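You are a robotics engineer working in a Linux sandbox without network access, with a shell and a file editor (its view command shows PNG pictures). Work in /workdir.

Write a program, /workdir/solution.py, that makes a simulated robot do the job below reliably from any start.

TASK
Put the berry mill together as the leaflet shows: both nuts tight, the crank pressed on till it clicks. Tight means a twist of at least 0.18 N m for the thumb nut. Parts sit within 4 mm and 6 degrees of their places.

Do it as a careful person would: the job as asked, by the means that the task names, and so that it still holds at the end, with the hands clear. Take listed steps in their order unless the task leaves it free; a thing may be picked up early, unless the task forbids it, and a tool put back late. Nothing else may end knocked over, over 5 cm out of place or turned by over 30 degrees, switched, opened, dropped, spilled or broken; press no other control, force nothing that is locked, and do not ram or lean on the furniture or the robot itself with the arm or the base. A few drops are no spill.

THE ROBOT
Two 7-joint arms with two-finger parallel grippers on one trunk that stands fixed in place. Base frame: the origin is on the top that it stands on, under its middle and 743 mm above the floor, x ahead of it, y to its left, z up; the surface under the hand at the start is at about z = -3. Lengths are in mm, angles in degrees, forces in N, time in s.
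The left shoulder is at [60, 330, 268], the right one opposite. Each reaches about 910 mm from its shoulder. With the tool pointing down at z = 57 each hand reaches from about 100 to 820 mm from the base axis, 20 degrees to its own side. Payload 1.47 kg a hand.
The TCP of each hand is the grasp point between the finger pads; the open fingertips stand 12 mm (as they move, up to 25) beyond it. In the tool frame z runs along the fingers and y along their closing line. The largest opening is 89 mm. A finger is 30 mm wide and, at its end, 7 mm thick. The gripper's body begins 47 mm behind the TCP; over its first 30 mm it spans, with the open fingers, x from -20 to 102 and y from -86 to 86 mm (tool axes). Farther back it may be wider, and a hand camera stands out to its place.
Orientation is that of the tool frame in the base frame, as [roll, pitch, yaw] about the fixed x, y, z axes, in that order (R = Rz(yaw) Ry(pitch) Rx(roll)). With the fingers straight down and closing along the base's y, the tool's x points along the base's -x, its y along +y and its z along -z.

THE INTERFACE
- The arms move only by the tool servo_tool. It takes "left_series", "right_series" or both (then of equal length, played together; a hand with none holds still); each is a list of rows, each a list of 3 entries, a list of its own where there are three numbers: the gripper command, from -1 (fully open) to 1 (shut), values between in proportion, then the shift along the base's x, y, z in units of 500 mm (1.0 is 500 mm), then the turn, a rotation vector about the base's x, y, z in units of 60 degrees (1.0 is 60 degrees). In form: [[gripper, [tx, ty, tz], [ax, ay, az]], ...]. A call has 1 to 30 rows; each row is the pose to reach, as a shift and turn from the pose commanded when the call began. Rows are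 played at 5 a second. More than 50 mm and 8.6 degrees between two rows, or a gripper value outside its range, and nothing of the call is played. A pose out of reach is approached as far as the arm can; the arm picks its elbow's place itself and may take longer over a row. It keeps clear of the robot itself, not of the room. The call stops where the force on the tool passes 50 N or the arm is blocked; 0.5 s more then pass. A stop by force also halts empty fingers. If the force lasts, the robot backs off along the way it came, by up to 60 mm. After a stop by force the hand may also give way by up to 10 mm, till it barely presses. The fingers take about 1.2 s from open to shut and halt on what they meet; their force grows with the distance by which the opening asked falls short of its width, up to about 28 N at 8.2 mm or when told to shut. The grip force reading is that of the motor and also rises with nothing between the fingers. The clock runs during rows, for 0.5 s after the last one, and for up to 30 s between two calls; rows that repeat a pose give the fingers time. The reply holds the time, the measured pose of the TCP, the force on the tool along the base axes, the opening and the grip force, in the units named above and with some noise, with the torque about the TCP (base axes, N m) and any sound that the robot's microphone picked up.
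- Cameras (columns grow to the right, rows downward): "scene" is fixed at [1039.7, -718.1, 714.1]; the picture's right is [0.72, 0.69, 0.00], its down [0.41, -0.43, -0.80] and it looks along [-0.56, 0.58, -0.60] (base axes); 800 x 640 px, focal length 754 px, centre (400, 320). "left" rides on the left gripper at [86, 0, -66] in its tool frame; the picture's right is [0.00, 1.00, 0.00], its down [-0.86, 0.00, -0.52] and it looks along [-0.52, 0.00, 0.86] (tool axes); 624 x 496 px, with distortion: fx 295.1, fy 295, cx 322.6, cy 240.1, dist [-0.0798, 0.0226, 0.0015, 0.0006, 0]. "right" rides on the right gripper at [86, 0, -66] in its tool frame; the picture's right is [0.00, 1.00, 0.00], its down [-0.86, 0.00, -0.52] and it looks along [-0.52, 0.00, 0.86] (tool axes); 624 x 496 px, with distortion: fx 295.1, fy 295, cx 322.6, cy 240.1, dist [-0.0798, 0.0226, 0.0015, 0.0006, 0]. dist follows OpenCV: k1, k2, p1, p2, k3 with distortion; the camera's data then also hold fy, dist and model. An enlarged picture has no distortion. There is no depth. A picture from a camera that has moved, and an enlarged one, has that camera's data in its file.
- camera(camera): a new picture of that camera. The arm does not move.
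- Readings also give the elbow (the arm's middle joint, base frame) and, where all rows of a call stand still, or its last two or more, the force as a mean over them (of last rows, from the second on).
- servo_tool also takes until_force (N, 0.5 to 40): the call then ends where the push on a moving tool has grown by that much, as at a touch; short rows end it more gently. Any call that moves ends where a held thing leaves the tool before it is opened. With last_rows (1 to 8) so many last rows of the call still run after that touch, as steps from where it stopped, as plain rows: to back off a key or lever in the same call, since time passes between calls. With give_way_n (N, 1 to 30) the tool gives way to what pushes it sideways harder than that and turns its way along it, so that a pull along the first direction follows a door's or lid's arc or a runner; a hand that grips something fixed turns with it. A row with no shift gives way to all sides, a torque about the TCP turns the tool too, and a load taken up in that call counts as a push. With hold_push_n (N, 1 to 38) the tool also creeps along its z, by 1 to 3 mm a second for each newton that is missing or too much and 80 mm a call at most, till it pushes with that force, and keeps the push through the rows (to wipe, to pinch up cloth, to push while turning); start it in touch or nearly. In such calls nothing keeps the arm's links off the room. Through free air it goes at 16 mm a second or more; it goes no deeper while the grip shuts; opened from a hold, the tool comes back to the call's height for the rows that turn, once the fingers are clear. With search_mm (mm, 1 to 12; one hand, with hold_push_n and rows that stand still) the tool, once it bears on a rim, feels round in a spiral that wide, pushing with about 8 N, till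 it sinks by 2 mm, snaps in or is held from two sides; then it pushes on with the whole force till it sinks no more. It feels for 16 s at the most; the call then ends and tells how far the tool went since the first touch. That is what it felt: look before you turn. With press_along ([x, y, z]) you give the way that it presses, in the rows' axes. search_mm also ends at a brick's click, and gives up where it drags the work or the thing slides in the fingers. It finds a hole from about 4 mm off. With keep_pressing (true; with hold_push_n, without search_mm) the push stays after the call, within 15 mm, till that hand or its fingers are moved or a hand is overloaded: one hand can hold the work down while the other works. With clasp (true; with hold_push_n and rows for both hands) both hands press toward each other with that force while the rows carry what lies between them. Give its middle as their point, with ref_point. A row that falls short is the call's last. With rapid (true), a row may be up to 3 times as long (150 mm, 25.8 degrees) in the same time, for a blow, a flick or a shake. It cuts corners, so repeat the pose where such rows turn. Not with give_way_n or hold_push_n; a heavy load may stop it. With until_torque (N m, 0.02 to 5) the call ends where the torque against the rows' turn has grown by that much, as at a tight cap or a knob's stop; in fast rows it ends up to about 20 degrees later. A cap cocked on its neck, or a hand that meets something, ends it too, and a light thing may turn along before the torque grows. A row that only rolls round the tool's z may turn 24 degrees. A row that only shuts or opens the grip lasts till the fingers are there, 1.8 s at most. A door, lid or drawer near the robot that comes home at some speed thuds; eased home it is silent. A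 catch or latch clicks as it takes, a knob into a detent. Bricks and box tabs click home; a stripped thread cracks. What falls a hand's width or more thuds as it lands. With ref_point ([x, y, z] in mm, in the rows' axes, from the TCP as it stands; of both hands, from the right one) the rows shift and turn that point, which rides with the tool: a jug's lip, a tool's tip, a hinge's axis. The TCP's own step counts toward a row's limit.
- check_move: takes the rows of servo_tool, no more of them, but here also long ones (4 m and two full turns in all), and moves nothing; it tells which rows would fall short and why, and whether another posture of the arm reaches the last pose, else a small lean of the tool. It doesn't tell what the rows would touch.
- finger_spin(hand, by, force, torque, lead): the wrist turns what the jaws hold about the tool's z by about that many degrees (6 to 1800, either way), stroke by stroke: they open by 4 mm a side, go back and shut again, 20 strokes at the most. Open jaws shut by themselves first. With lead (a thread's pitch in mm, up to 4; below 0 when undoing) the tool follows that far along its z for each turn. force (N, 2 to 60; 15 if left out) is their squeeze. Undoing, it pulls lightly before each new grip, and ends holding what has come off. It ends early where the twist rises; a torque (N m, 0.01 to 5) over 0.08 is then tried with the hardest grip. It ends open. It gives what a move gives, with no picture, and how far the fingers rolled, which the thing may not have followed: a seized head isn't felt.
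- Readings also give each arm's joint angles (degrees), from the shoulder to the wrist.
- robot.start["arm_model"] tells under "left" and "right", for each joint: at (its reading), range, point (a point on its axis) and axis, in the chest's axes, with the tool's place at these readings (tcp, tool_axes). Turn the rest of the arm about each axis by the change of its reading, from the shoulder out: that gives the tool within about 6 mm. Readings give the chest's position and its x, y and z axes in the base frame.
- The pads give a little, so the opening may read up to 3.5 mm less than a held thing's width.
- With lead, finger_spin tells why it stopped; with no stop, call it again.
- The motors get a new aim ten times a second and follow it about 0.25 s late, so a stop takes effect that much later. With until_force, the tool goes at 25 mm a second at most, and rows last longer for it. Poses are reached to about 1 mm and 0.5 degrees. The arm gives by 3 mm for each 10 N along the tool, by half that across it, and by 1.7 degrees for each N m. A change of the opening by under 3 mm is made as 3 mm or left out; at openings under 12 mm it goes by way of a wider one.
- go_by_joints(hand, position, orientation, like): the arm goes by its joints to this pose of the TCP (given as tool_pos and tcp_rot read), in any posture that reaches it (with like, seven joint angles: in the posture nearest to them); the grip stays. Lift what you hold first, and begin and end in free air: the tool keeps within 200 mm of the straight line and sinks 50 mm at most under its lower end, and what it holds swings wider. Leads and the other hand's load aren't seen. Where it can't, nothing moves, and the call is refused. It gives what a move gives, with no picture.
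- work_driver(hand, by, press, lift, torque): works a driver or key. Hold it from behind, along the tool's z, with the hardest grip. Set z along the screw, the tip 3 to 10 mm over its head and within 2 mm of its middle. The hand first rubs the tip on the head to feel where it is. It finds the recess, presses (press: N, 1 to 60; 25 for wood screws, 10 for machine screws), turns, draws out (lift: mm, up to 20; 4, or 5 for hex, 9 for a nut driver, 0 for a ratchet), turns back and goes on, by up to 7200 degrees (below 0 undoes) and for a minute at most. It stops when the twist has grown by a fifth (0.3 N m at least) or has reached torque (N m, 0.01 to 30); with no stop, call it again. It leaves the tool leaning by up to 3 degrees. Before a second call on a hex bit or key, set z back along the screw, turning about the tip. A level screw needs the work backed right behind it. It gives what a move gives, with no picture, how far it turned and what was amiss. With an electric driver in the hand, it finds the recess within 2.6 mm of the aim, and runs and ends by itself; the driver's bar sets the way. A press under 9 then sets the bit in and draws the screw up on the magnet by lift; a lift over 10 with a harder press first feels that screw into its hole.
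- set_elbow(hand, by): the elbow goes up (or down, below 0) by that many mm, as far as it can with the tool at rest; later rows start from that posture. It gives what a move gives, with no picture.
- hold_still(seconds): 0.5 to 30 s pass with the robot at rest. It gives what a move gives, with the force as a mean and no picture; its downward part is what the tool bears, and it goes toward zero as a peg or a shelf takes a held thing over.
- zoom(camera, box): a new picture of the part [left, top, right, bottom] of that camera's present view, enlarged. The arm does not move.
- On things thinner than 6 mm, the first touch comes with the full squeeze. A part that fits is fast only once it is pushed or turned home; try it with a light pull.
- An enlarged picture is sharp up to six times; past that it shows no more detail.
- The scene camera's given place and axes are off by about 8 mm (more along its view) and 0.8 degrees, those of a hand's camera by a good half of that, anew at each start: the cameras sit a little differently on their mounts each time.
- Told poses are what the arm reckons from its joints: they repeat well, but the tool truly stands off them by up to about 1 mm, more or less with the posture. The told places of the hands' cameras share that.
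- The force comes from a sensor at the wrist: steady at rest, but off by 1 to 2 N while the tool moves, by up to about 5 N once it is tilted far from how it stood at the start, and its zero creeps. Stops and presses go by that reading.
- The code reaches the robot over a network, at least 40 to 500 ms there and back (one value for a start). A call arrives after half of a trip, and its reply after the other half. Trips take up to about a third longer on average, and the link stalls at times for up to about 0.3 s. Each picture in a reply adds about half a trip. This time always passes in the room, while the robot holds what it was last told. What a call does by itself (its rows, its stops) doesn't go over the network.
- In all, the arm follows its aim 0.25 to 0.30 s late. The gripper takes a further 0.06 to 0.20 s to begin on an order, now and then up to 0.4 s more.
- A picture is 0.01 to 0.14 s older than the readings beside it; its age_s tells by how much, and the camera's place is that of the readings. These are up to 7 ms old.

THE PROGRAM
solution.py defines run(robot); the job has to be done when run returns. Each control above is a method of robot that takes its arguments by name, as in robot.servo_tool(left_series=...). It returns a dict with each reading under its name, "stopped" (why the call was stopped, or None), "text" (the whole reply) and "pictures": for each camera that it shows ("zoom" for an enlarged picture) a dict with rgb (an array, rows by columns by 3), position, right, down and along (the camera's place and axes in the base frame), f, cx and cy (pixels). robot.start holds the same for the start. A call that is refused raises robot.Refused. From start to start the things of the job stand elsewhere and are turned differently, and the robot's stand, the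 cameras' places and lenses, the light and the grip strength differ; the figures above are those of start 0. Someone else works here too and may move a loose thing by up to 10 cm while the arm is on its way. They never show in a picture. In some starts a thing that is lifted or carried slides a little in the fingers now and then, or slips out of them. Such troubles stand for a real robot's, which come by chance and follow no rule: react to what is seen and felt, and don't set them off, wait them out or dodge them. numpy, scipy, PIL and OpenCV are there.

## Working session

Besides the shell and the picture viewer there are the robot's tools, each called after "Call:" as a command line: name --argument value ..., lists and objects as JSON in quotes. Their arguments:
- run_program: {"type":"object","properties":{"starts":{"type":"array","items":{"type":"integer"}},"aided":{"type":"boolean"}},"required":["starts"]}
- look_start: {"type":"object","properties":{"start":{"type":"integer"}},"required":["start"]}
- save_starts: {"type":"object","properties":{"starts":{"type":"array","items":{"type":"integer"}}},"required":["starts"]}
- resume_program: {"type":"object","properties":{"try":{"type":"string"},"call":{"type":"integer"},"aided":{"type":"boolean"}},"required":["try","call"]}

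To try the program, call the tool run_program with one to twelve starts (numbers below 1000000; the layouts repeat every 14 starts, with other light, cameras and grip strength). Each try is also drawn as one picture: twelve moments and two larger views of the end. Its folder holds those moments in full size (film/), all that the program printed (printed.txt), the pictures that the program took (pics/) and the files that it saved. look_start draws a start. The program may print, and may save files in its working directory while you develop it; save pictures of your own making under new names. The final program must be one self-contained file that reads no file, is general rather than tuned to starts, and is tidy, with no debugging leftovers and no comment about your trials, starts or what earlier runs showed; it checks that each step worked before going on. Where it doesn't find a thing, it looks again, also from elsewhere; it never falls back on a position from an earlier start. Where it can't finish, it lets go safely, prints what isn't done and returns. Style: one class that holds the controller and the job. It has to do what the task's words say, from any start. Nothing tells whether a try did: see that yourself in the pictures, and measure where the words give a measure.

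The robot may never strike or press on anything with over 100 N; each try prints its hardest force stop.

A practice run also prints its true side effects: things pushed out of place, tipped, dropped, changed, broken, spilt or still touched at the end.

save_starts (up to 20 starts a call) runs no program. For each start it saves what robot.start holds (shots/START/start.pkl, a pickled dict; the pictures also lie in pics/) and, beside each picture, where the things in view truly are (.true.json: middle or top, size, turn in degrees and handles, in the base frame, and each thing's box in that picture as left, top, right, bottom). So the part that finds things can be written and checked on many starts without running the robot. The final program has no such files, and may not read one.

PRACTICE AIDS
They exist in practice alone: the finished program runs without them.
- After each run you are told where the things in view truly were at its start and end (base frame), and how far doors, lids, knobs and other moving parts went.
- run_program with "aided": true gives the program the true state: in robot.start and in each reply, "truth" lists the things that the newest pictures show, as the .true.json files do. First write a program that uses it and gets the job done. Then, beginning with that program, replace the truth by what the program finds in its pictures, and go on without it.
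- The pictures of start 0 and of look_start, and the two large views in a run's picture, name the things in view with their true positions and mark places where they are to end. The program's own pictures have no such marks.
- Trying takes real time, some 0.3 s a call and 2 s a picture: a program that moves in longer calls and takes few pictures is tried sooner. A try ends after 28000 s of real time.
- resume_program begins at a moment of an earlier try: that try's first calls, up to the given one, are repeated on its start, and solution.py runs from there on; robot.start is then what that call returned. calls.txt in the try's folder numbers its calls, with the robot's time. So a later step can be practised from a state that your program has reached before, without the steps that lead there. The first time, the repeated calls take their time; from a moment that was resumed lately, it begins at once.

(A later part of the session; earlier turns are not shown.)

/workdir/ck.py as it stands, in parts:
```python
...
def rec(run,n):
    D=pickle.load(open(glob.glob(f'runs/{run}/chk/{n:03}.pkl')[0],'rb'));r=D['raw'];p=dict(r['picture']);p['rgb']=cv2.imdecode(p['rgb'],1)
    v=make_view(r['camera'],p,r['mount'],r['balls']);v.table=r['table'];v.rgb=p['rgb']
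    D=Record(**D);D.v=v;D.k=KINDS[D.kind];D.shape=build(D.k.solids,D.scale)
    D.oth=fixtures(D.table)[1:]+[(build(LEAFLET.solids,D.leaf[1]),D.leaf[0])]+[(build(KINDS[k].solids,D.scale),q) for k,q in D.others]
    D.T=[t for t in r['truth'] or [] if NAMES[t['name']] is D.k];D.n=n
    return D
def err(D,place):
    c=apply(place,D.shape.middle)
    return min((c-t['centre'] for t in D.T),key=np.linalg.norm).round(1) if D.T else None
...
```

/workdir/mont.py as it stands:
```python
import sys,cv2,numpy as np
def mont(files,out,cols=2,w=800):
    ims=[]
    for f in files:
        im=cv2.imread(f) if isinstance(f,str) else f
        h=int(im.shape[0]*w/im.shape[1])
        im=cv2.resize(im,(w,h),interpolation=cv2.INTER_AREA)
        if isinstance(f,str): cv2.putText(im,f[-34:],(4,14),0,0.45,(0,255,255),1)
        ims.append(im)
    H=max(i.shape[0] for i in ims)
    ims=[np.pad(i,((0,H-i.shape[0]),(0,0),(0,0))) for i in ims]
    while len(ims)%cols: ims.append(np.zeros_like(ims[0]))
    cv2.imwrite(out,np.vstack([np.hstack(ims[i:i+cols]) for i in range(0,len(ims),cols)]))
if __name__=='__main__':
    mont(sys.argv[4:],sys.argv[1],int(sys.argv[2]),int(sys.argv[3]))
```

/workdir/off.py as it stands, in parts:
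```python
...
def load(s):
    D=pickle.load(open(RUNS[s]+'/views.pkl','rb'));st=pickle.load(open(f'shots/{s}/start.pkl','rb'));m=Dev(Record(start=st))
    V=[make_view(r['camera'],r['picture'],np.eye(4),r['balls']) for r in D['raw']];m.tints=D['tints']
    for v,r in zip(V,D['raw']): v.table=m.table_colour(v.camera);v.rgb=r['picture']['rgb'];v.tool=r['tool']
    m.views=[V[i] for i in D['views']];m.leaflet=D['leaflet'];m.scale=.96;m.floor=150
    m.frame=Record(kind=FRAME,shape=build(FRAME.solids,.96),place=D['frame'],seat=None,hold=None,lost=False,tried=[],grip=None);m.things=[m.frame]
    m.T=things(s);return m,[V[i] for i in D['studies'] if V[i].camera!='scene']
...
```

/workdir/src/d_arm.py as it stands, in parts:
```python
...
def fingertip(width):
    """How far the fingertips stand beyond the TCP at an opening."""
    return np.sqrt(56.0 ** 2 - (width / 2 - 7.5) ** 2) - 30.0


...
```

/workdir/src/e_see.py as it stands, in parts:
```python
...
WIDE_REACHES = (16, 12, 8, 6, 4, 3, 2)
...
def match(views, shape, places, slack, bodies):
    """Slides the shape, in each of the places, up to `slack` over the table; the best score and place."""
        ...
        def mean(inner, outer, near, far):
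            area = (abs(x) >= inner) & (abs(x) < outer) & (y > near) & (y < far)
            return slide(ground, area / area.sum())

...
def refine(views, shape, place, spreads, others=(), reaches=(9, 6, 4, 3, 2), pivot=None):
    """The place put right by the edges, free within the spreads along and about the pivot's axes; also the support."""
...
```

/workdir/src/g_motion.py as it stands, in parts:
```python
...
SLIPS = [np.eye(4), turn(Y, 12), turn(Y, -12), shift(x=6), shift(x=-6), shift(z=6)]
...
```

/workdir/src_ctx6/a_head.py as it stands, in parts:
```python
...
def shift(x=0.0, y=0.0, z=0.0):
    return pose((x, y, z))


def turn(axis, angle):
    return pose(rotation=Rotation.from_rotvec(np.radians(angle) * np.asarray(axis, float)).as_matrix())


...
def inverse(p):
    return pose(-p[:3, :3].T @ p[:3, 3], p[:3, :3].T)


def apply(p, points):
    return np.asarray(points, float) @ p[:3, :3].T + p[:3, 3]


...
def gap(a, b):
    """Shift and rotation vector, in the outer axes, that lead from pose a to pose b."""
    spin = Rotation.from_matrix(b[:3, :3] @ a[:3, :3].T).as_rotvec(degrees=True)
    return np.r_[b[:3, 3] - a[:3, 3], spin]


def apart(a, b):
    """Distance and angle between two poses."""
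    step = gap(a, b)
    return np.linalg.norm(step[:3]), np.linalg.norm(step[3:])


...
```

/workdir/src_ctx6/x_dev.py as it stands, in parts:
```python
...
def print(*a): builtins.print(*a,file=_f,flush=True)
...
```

```bash
cd /workdir && export OMP_NUM_THREADS=1 OPENBLAS_NUM_THREADS=1 && cat > t32.py <<'E'
exec(open('ck.py').read())
import re
rows=[]
for d in sorted(glob.glob('runs/025_start*')):
    run=d[5:];first=None
    for l in open(d+'/dev.txt'):
        m=re.match(r'(sight|check_hold) #(\d+) (\w+)',l)
        if not m or m[3]=='frame': continue
        if m[1]=='sight': last=int(m[2]);first=None;continue
        D=rec(run,int(m[2]))
        if not D.T: continue
        tool=D.raw['tool'][D.hand]
        if first is None:
            S=rec(run,last);first=inverse(tool)@D.before
            c0=apply(inverse(S.raw['tool'][D.hand]),apply(S.after,S.shape.middle)-err(S,S.after)) if S.T else np.zeros(3)
        nominal=tool@first
        c=apply(inverse(tool),apply(D.after,D.shape.middle)-err(D,D.after))
        rows.append((run,D.n,D.kind,nominal,c-c0,err(D,nominal)@tool[:3,:3],err(D,D.after)@tool[:3,:3],D.raw['width'][D.hand]))
pickle.dump(rows,open('holds.pkl','wb'))
np.set_printoptions(precision=1,suppress=True,linewidth=200)
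for k in dict.fromkeys(r[2] for r in rows):
    R=[r for r in rows if r[2]==k];A=np.array([np.r_[r[4],r[5],r[6]] for r in R]);ok=np.linalg.norm(A[:,:3],axis=1)<3.5
    print(k,len(R),'true shift',A[ok,:3].mean(0),A[ok,:3].std(0),'| nominal',A[ok,3:6].mean(0),A[ok,3:6].std(0),'| seen',A[ok,6:].mean(0),A[ok,6:].std(0))
    for r,o in zip(R,ok):
        if not o: print('     slid',r[0][9:],r[1],r[4],'nom',r[5],'seen',r[6])
E
python t32.py
```

```text
pan 34 true shift [ 0.2 -0.   0.2] [0.8 0.7 0.6] | nominal [-0.1  0.2  0.8] [1.2 0.5 0.8] | seen [-0.1  0.2  1.6] [1.  0.7 0.9]
     slid 12 31 [-1.5 -1.  11.1] nom [ 2.3  0.2 -9.5] seen [ 0.1 -0.4  0.5]
     slid 12 33 [-1.7 -0.9 10.3] nom [ 2.5  0.2 -8.8] seen [-0.3 -0.2  1.6]
     slid 3 33 [-1.2  0.2  9.4] nom [ 1.2 -0.1 -7. ] seen [0.1 0.1 2.2]
     slid 3 35 [-1.  -0.3  9.3] nom [ 1.   0.5 -6.9] seen [-0.1  0.4  2.4]
     slid 6 15 [1.6 0.3 5.1] nom [-2.5 -1.  -4.4] seen [-0.1 -0.9 -3.4]
     slid 6 17 [1.1 0.6 5.6] nom [-2.  -1.1 -4.8] seen [ 0.5 -1.2 -3.2]
     slid 8 15 [ 1.5  0.1 13.5] nom [ -2.6  -0.4 -13.4] seen [ 0.5 -0.6 -1.3]
     slid 8 17 [ 2.   0.3 14.5] nom [ -3.1  -0.6 -14.3] seen [-0.5 -1.1 -0.6]
short roller 64 true shift [-0.2  0.4  0.2] [0.7 0.9 0.6] | nominal [1.1 0.  0.7] [0.9 0.4 1.9] | seen [-0.3  0.1  2.3] [1.  0.7 1.5]
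     slid 8 23 [  0.2   0.2 120.4] nom [   1.5  -68.8 -120.3] seen [  -2.1  -69.7 -118.1]
     slid 8 25 [-214.8 -268.7  145.9] nom [ 216.4  200.1 -145.8] seen [ 210.9  199.5 -144.7]
     slid 8 27 [-214.1 -271.1  107.8] nom [ 215.7  202.5 -107.7] seen [ 210.4  201.9 -106.3]
     slid 8 29 [-214.8 -271.1  108.3] nom [ 216.5  202.4 -108.2] seen [ 211.4  201.8 -107.2]
     slid 8 31 [-216.2 -268.2  104.8] nom [ 217.8  199.7 -104.7] seen [ 213.2  199.  -104.4]
     slid 8 37 [  0.2   1.7 120.9] nom [ 351.8 -221.2 -112.6] seen [ 349.9 -221.7 -110.6]
     slid 8 39 [ 137.7 -420.2  154. ] nom [ 214.3  200.7 -145.7] seen [ 212.3  200.2 -143.8]
     slid 8 41 [ 137.  -421.3  114.3] nom [ 215.   201.8 -106. ] seen [ 213.2  201.2 -104.7]
     slid 8 43 [ 138.6 -420.3  115.2] nom [ 213.5  200.8 -106.9] seen [ 212.2  200.1 -106.1]
     slid 8 45 [ 142.9 -422.6  115.7] nom [ 209.1  203.1 -107.5] seen [ 207.   202.7 -105.9]
     slid 8 51 [ -0.5   0.4 120.5] nom [-336.9  218.2  -21.6] seen [-340.5  218.   -19.5]
     slid 8 53 [-510.4   17.   292.6] nom [ 173.   201.6 -193.6] seen [ 170.5  201.1 -192.1]
     slid 8 55 [-516.4   16.6  257.5] nom [ 178.9  202.  -158.7] seen [ 175.4  201.3 -156.4]
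     slid 8 57 [-515.9   15.8  257.5] nom [ 178.5  202.7 -158.7] seen [ 176.4  202.7 -159.5]
     slid 8 59 [-506.4   15.6  263.2] nom [ 168.9  203.  -164.3] seen [ 167.6  202.5 -165.2]
     slid 8 65 [  0.3   0.4 119.7] nom [-143.5  285.1  -75.6] seen [-148.3  284.9  -70. ]
     slid 8 67 [-318.5   84.4  241. ] nom [ 175.4  201.1 -196.9] seen [ 170.9  200.7 -192.3]
     slid 8 69 [-323.7   82.9  204.6] nom [ 180.6  202.6 -160.6] seen [ 176.5  202.  -156.5]
     slid 8 71 [-322.5   82.7  203.8] nom [ 179.4  202.8 -159.9] seen [ 175.4  202.1 -155.8]
     slid 8 73 [-323.4   82.5  202.6] nom [ 180.2  203.  -158.5] seen [ 176.2  202.6 -153.9]
     slid 8 79 [  2.   -0.6 120.6] nom [172.  273.4 -67.1] seen [171.6 273.5 -64.7]
     slid 8 81 [-67.1  71.4 142.9] nom [241.1 201.5 -89.3] seen [241.  201.2 -87.7]
     slid 8 83 [-57.   70.9 106.3] nom [231.  202.  -52.8] seen [230.6 201.8 -51.3]
     slid 8 85 [-56.5  71.3 105.6] nom [230.5 201.6 -52.1] seen [229.6 201.2 -48.6]
     slid 8 87 [-61.7  71.8  88.8] nom [235.8 201.1 -35.2] seen [235.7 201.1 -33.8]
     slid 8 98 [ -0.8   2.7 122.5] nom [ 358.2  184.4 -114.6] seen [ 356.1  184.2 -113.2]
     slid 8 100 [144.9 -15.1 154.3] nom [ 212.5  202.3 -146.4] seen [ 210.5  201.5 -145.3]
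     slid 8 102 [142.4 -14.4 114.8] nom [ 214.9  201.5 -106.9] seen [ 213.3  200.8 -105.8]
     slid 8 104 [145.9 -15.6 115.5] nom [ 211.5  202.7 -107.6] seen [ 209.6  202.  -106.7]
     slid 8 106 [143.7 -11.8 116.6] nom [ 213.6  198.9 -108.7] seen [ 211.7  198.5 -107.7]
     slid 8 112 [ -3.8  -5.1 119.5] nom [ 277.6 -167.4 -111.1] seen [ 276.3 -168.2 -109.8]
     slid 8 114 [  62.  -373.1  156.5] nom [ 211.9  200.5 -148.1] seen [ 210.7  199.7 -147. ]
     slid 8 116 [  60.6 -374.8  115.8] nom [ 213.2  202.3 -107.5] seen [ 211.6  201.6 -105.6]
     slid 8 118 [  61.3 -373.5  115.9] nom [ 212.5  201.  -107.5] seen [ 211.   200.4 -106.6]
     slid 8 120 [  63.8 -375.8  116.8] nom [ 210.   203.2 -108.4] seen [ 208.2  202.4 -107. ]
long roller 24 true shift [-0.2 -0.1  0.1] [0.7 0.7 0.5] | nominal [0.5 0.1 0.6] [0.6 0.3 0.7] | seen [-0.8  0.1  2.8] [0.5 0.7 1. ]
     slid 3 79 [-0.3  0.8  6.3] nom [ 0.4 -0.3 -6.8] seen [ 3.8 -1.  -1.6]
     slid 3 81 [-0.1  0.6  6.6] nom [ 0.2 -0.1 -7.2] seen [-0.5 -1.   2.6]
cap 50 true shift [-0.1 -0.3  0.2] [0.6 0.7 0.6] | nominal [-0.2  0.2  0.8] [0.8 0.6 0.8] | seen [-1.  -0.   1.8] [0.6 0.6 0.9]
nut 52 true shift [0.1 0.1 0.2] [0.6 0.9 0.5] | nominal [-0.2  0.   0.7] [0.9 0.4 0.7] | seen [-1.2 -0.1  1.9] [0.7 0.5 1.1]
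hopper 26 true shift [-0.3  0.3  0.1] [0.6 0.9 0.4] | nominal [-0.1  0.2  0.8] [0.5 0.5 0.9] | seen [ 0.1 -0.   1.4] [0.7 0.8 0.6]
     slid 3 177 [1.4 1.6 3.9] nom [-2.4 -1.3 -3.1] seen [-0.7 -0.5  1.2]
     slid 3 179 [0.4 0.8 4.4] nom [-1.5 -0.6 -3.5] seen [-0.2 -0.2  0.7]
     slid 6 87 [1.2 2.2 3.6] nom [ 0.1 -1.1 -2. ] seen [-0.6 -0.8  2.6]
     slid 6 89 [0.9 1.3 4.2] nom [ 0.3 -0.2 -2.5] seen [-0.8 -0.1  1.8]
crank 24 true shift [0.1 0.3 0.2] [0.9 0.6 0.8] | nominal [-0.3 -0.4  0.1] [1.2 0.4 0.9] | seen [-1.3 -0.6  2.2] [1.  0.4 0.9]
```

```bash
cd /workdir && export OMP_NUM_THREADS=1 OPENBLAS_NUM_THREADS=1 && cat > t33.py <<'E'
exec(open('ck.py').read())
rows=[r for r in pickle.load(open('holds.pkl','rb')) if not(r[0].endswith('t8') and 'roller' in r[2])]
part=int(sys.argv[1]);out=[]
for run,n,k,nominal,true,e0,e1,w in rows[part::2]:
    D=rec(run,n);tool=D.raw['tool'][D.hand];pads=tool@shift(z=fingertip(w)-8)
    h0=[refine([D.v],D.shape,nominal,sp,D.oth,WIDE_REACHES[2:],pads) for sp in ((1.5,.6,.05,.7,.5,.7),(1.5,.6,.02,.3,.05,.5))]
    fits=[refine([D.v],D.shape,pads@slip@inverse(pads)@nominal,(3,.6,3,.7,4,.7),D.oth,WIDE_REACHES[1:],pads) for slip in SLIPS+[turn(Y,6),turn(Y,-6)]]
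    out.append((run,n,k,true,e0,[(err(D,p)@tool[:3,:3],s,gap(inverse(pads)@nominal,inverse(pads)@p)[3:],apart(p,nominal)) for p,s in h0+fits]))
pickle.dump(out,open(f'holds{part}.pkl','wb'))
E
python t33.py 0 & python t33.py 1; wait; cat > t34.py <<'E'
import pickle,numpy as np
O=sum((pickle.load(open(f'holds{p}.pkl','rb')) for p in (0,1)),[]);np.set_printoptions(precision=1,suppress=True,linewidth=200)
for k in dict.fromkeys(r[2] for r in O):
    R=[r for r in O if r[2]==k];ok=np.array([np.linalg.norm(r[3])<3.5 for r in R]);print(k)
    B=[max(r[5][2:],key=lambda f:f[1]-.004*sum(f[3])) for r in R]
    for nm,F in (('h0a',[r[5][0] for r in R]),('h0b',[r[5][1] for r in R]),('h1',B)):
        A=np.array([np.r_[f[0],f[2]] for f in F])[ok];d=np.array([b[1]-f[1] for f,b in zip(F,B)])
        print('  ',nm,A.mean(0),A.std(0),'dsup ok pct',(np.percentile(d[ok],[50,90,100])*100).round(),'slid',(d[~ok]*100).round())
E
python t34.py
```

```text
pan
   h0a [-0.1  0.1  1.1 -0.1 -0.2  0. ] [1.  0.7 0.9 0.5 0.7 0.2] dsup ok pct [ 3. 10. 16.] slid [22. 47.  6.  5. 44. 43. 12.  8.]
   h0b [ 0.1  0.1  0.9  0.  -0.   0. ] [1.1 0.7 0.7 0.2 0.  0.2] dsup ok pct [12. 23. 32.] slid [23. 49. 11. 23. 42. 52. 14. 12.]
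   h1 [ 0.2  0.1  1.4 -0.1  0.3  0. ] [1.4 0.6 1.7 0.3 1.3 0.2] dsup ok pct [0. 0. 0.] slid [0. 0. 0. 0. 0. 0. 0. 0.]
short roller
   h0a [ 0.8  0.   0.7 -0.   0.   0. ] [1.2 0.6 1.9 0.1 0.4 0.4] dsup ok pct [10. 19. 24.] slid []
   h0b [ 0.8 -0.   0.7 -0.  -0.   0. ] [1.2 0.6 1.9 0.  0.  0.4] dsup ok pct [12. 20. 24.] slid []
   h1 [-0.1  0.   1.6  0.   0.1  0. ] [1.3 0.6 1.4 0.1 1.3 0.3] dsup ok pct [0. 0. 0.] slid []
long roller
   h0a [ 0.3 -0.   0.7  0.  -0.1  0.1] [0.9 0.5 0.7 0.1 0.7 0.3] dsup ok pct [ 7. 17. 20.] slid [16. 18.]
   h0b [ 0.5 -0.   0.6  0.   0.   0. ] [0.8 0.5 0.6 0.  0.  0.3] dsup ok pct [10. 17. 21.] slid [20. 17.]
   h1 [-0.5  0.1  2.   0.1 -0.2 -0. ] [0.8 0.7 1.3 0.1 1.6 0.3] dsup ok pct [0. 0. 0.] slid [0. 0.]
cap
   h0a [-0.1 -0.1  0.8 -0.   0.2  0. ] [1.1 0.6 0.8 0.2 0.4 0.2] dsup ok pct [ 1. 18. 33.] slid []
   h0b [-0.2 -0.1  0.8 -0.   0.   0. ] [1.  0.6 0.8 0.  0.  0.1] dsup ok pct [ 0. 26. 33.] slid []
   h1 [-0.9 -0.   1.7 -0.1 -0.3  0. ] [0.6 0.6 0.9 0.1 0.4 0.1] dsup ok pct [0. 0. 0.] slid []
nut
   h0a [-0.1 -0.1  0.7 -0.   0.1 -0. ] [1.1 0.6 0.7 0.2 0.3 0.1] dsup ok pct [ 1. 21. 29.] slid []
   h0b [-0.1 -0.1  0.7  0.   0.  -0. ] [1.1 0.5 0.7 0.  0.  0. ] dsup ok pct [ 2. 27. 34.] slid []
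   h1 [-1.2 -0.1  1.8  0.   0.2  0. ] [0.7 0.5 1.  0.1 0.8 0.1] dsup ok pct [0. 0. 0.] slid []
hopper
   h0a [-0.  -0.1  1.1 -0.3 -0.   0.1] [0.5 0.9 0.6 0.8 0.1 0.3] dsup ok pct [0. 1. 3.] slid [51. 27. 56. 31.]
   h0b [ 0.1 -0.1  1.1 -0.3 -0.   0.1] [0.6 0.9 0.6 0.6 0.  0.2] dsup ok pct [0. 3. 7.] slid [55. 30. 54. 35.]
   h1 [-0.1 -0.1  1.4 -0.3 -0.1  0.1] [0.6 0.7 0.5 0.3 0.2 0.2] dsup ok pct [0. 0. 0.] slid [0. 0. 0. 0.]
crank
   h0a [-0.  -0.7  0.4 -0.2 -0.1  0.2] [1.3 0.5 0.8 0.9 0.4 0.7] dsup ok pct [ 8. 22. 30.] slid []
   h0b [ 0.1 -0.5  0.2 -0.1 -0.   0.4] [1.5 0.6 0.8 0.2 0.  0.5] dsup ok pct [10. 26. 38.] slid []
   h1 [-1.1 -0.6  2.  -0.5 -0.5  0.3] [0.9 0.4 1.  0.5 1.6 0.4] dsup ok pct [0. 0. 0.] slid []
```

```bash
cd /workdir && grep -h -B3 -E "left the tool" runs/0*/dev.txt | sed -E "s/q \[[^]]*\]//; s/F \[[^]]*\]//" | grep -E "^ \.|^--" | cut -c1-190; grep -B3 -h "nut slipped\|has slipped" runs/025_start3/dev.txt | sed -E "s/q \[[^]]*\]//" | cut -c1-250 | tail -9
```

```text
 . 115 servo   r [733.9, -315.2, 40.2]  w 13.3   
 . 116 servo {'until_f': 12}  r [732.0, -315.2, 60.0]  w 13.3   
 . 117 servo  STOP r [732.9, -315.6, 155.9]  w 0.0   ['stopped in row 8 (right hand): the held thing left the tool']
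--
 . 118 servo   r [167.6, 96.6, 32.4]  w 13.2   
 . 119 servo {'until_f': 12}  r [166.9, 96.8, 51.7]  w 13.2   
 . 120 servo  STOP r [176.1, 77.8, 149.8]  w 0.0   ['stopped in row 9 (right hand): the held thing left the tool']
--
 . 183 servo   l [612.5, 412.6, 37.4]  w 35.5   
 . 184 servo {'until_f': 12}  l [613.0, 412.3, 57.7]  w 35.5   
 . 185 servo  STOP l [613.1, 411.6, 129.5]  w 12.0   ['stopped in row 7 (left hand): the held thing left the tool']
--
 . 238 servo   l [402.9, -133.8, 29.5]  w 35.5   
 . 239 servo {'until_f': 12}  l [402.6, -134.2, 48.8]  w 35.5   
 . 240 servo  STOP l [434.0, -133.9, 145.2]  w 2.8   ['heard: thud', 'stopped in row 9 (left hand): the held thing left the tool']
--
 . 364 servo   l [570.0, 564.6, 21.0]  w 24.0   
 . 365 servo {'until_f': 12}  l [570.1, 564.2, 40.8]  w 24.0   
 . 366 servo  STOP l [569.4, 563.6, 139.9]  w 0.0   ['heard: thud', 'stopped in row 9 (left hand): the held thing left the tool']
--
 . 539 servo   l [553.7, 301.7, 141.5]  w 22.8   
 . 541 go_by  STOP l [532.1, 266.6, 136.7]  w 0.0  DEV7 ['heard: thud', 'stopped (left hand): the held thing left the tool']
--
 . 332 servo   r [666.0, -46.8, 35.6]  w 35.6   
 . 333 servo {'until_f': 12}  r [666.4, -46.8, 55.5]  w 35.6   
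 . 334 servo  STOP r [648.4, -57.6, 119.6]  w 0.0   ['stopped in row 6 (right hand): the held thing left the tool']
 . 364 servo   l [570.0, 564.6, 21.0] F [0.1, 0.1, 0.5] w 24.0   
 . 365 servo {'until_f': 12}  l [570.1, 564.2, 40.8] F [0.2, 0.0, -0.2] w 24.0   
 . 366 servo  STOP l [569.4, 563.6, 139.9] F [0.0, 0.0, 0.1] w 0.0   ['heard: thud', 'stopped in row 9 (left hand): the held thing left the tool']
Trouble: the nut slipped out of the fingers.
--
check_hold #156 nut ok moved 2.9 2.0 sup [0.75, 0.8, 0.77, 0.4, 0.48, 0.47] agr [0.88 0.95] err [ 0.5  0.8 -2.2] yaw -0.1 tilt 90
LAY [539. 276.   4.]
 . 541 go_by  STOP l [532.1, 266.6, 136.7] F [0.2, -0.2, -0.3] w 0.0  DEV7 ['heard: thud', 'stopped (left hand): the held thing left the tool']
Trouble: the nut slipped out of the fingers.
```

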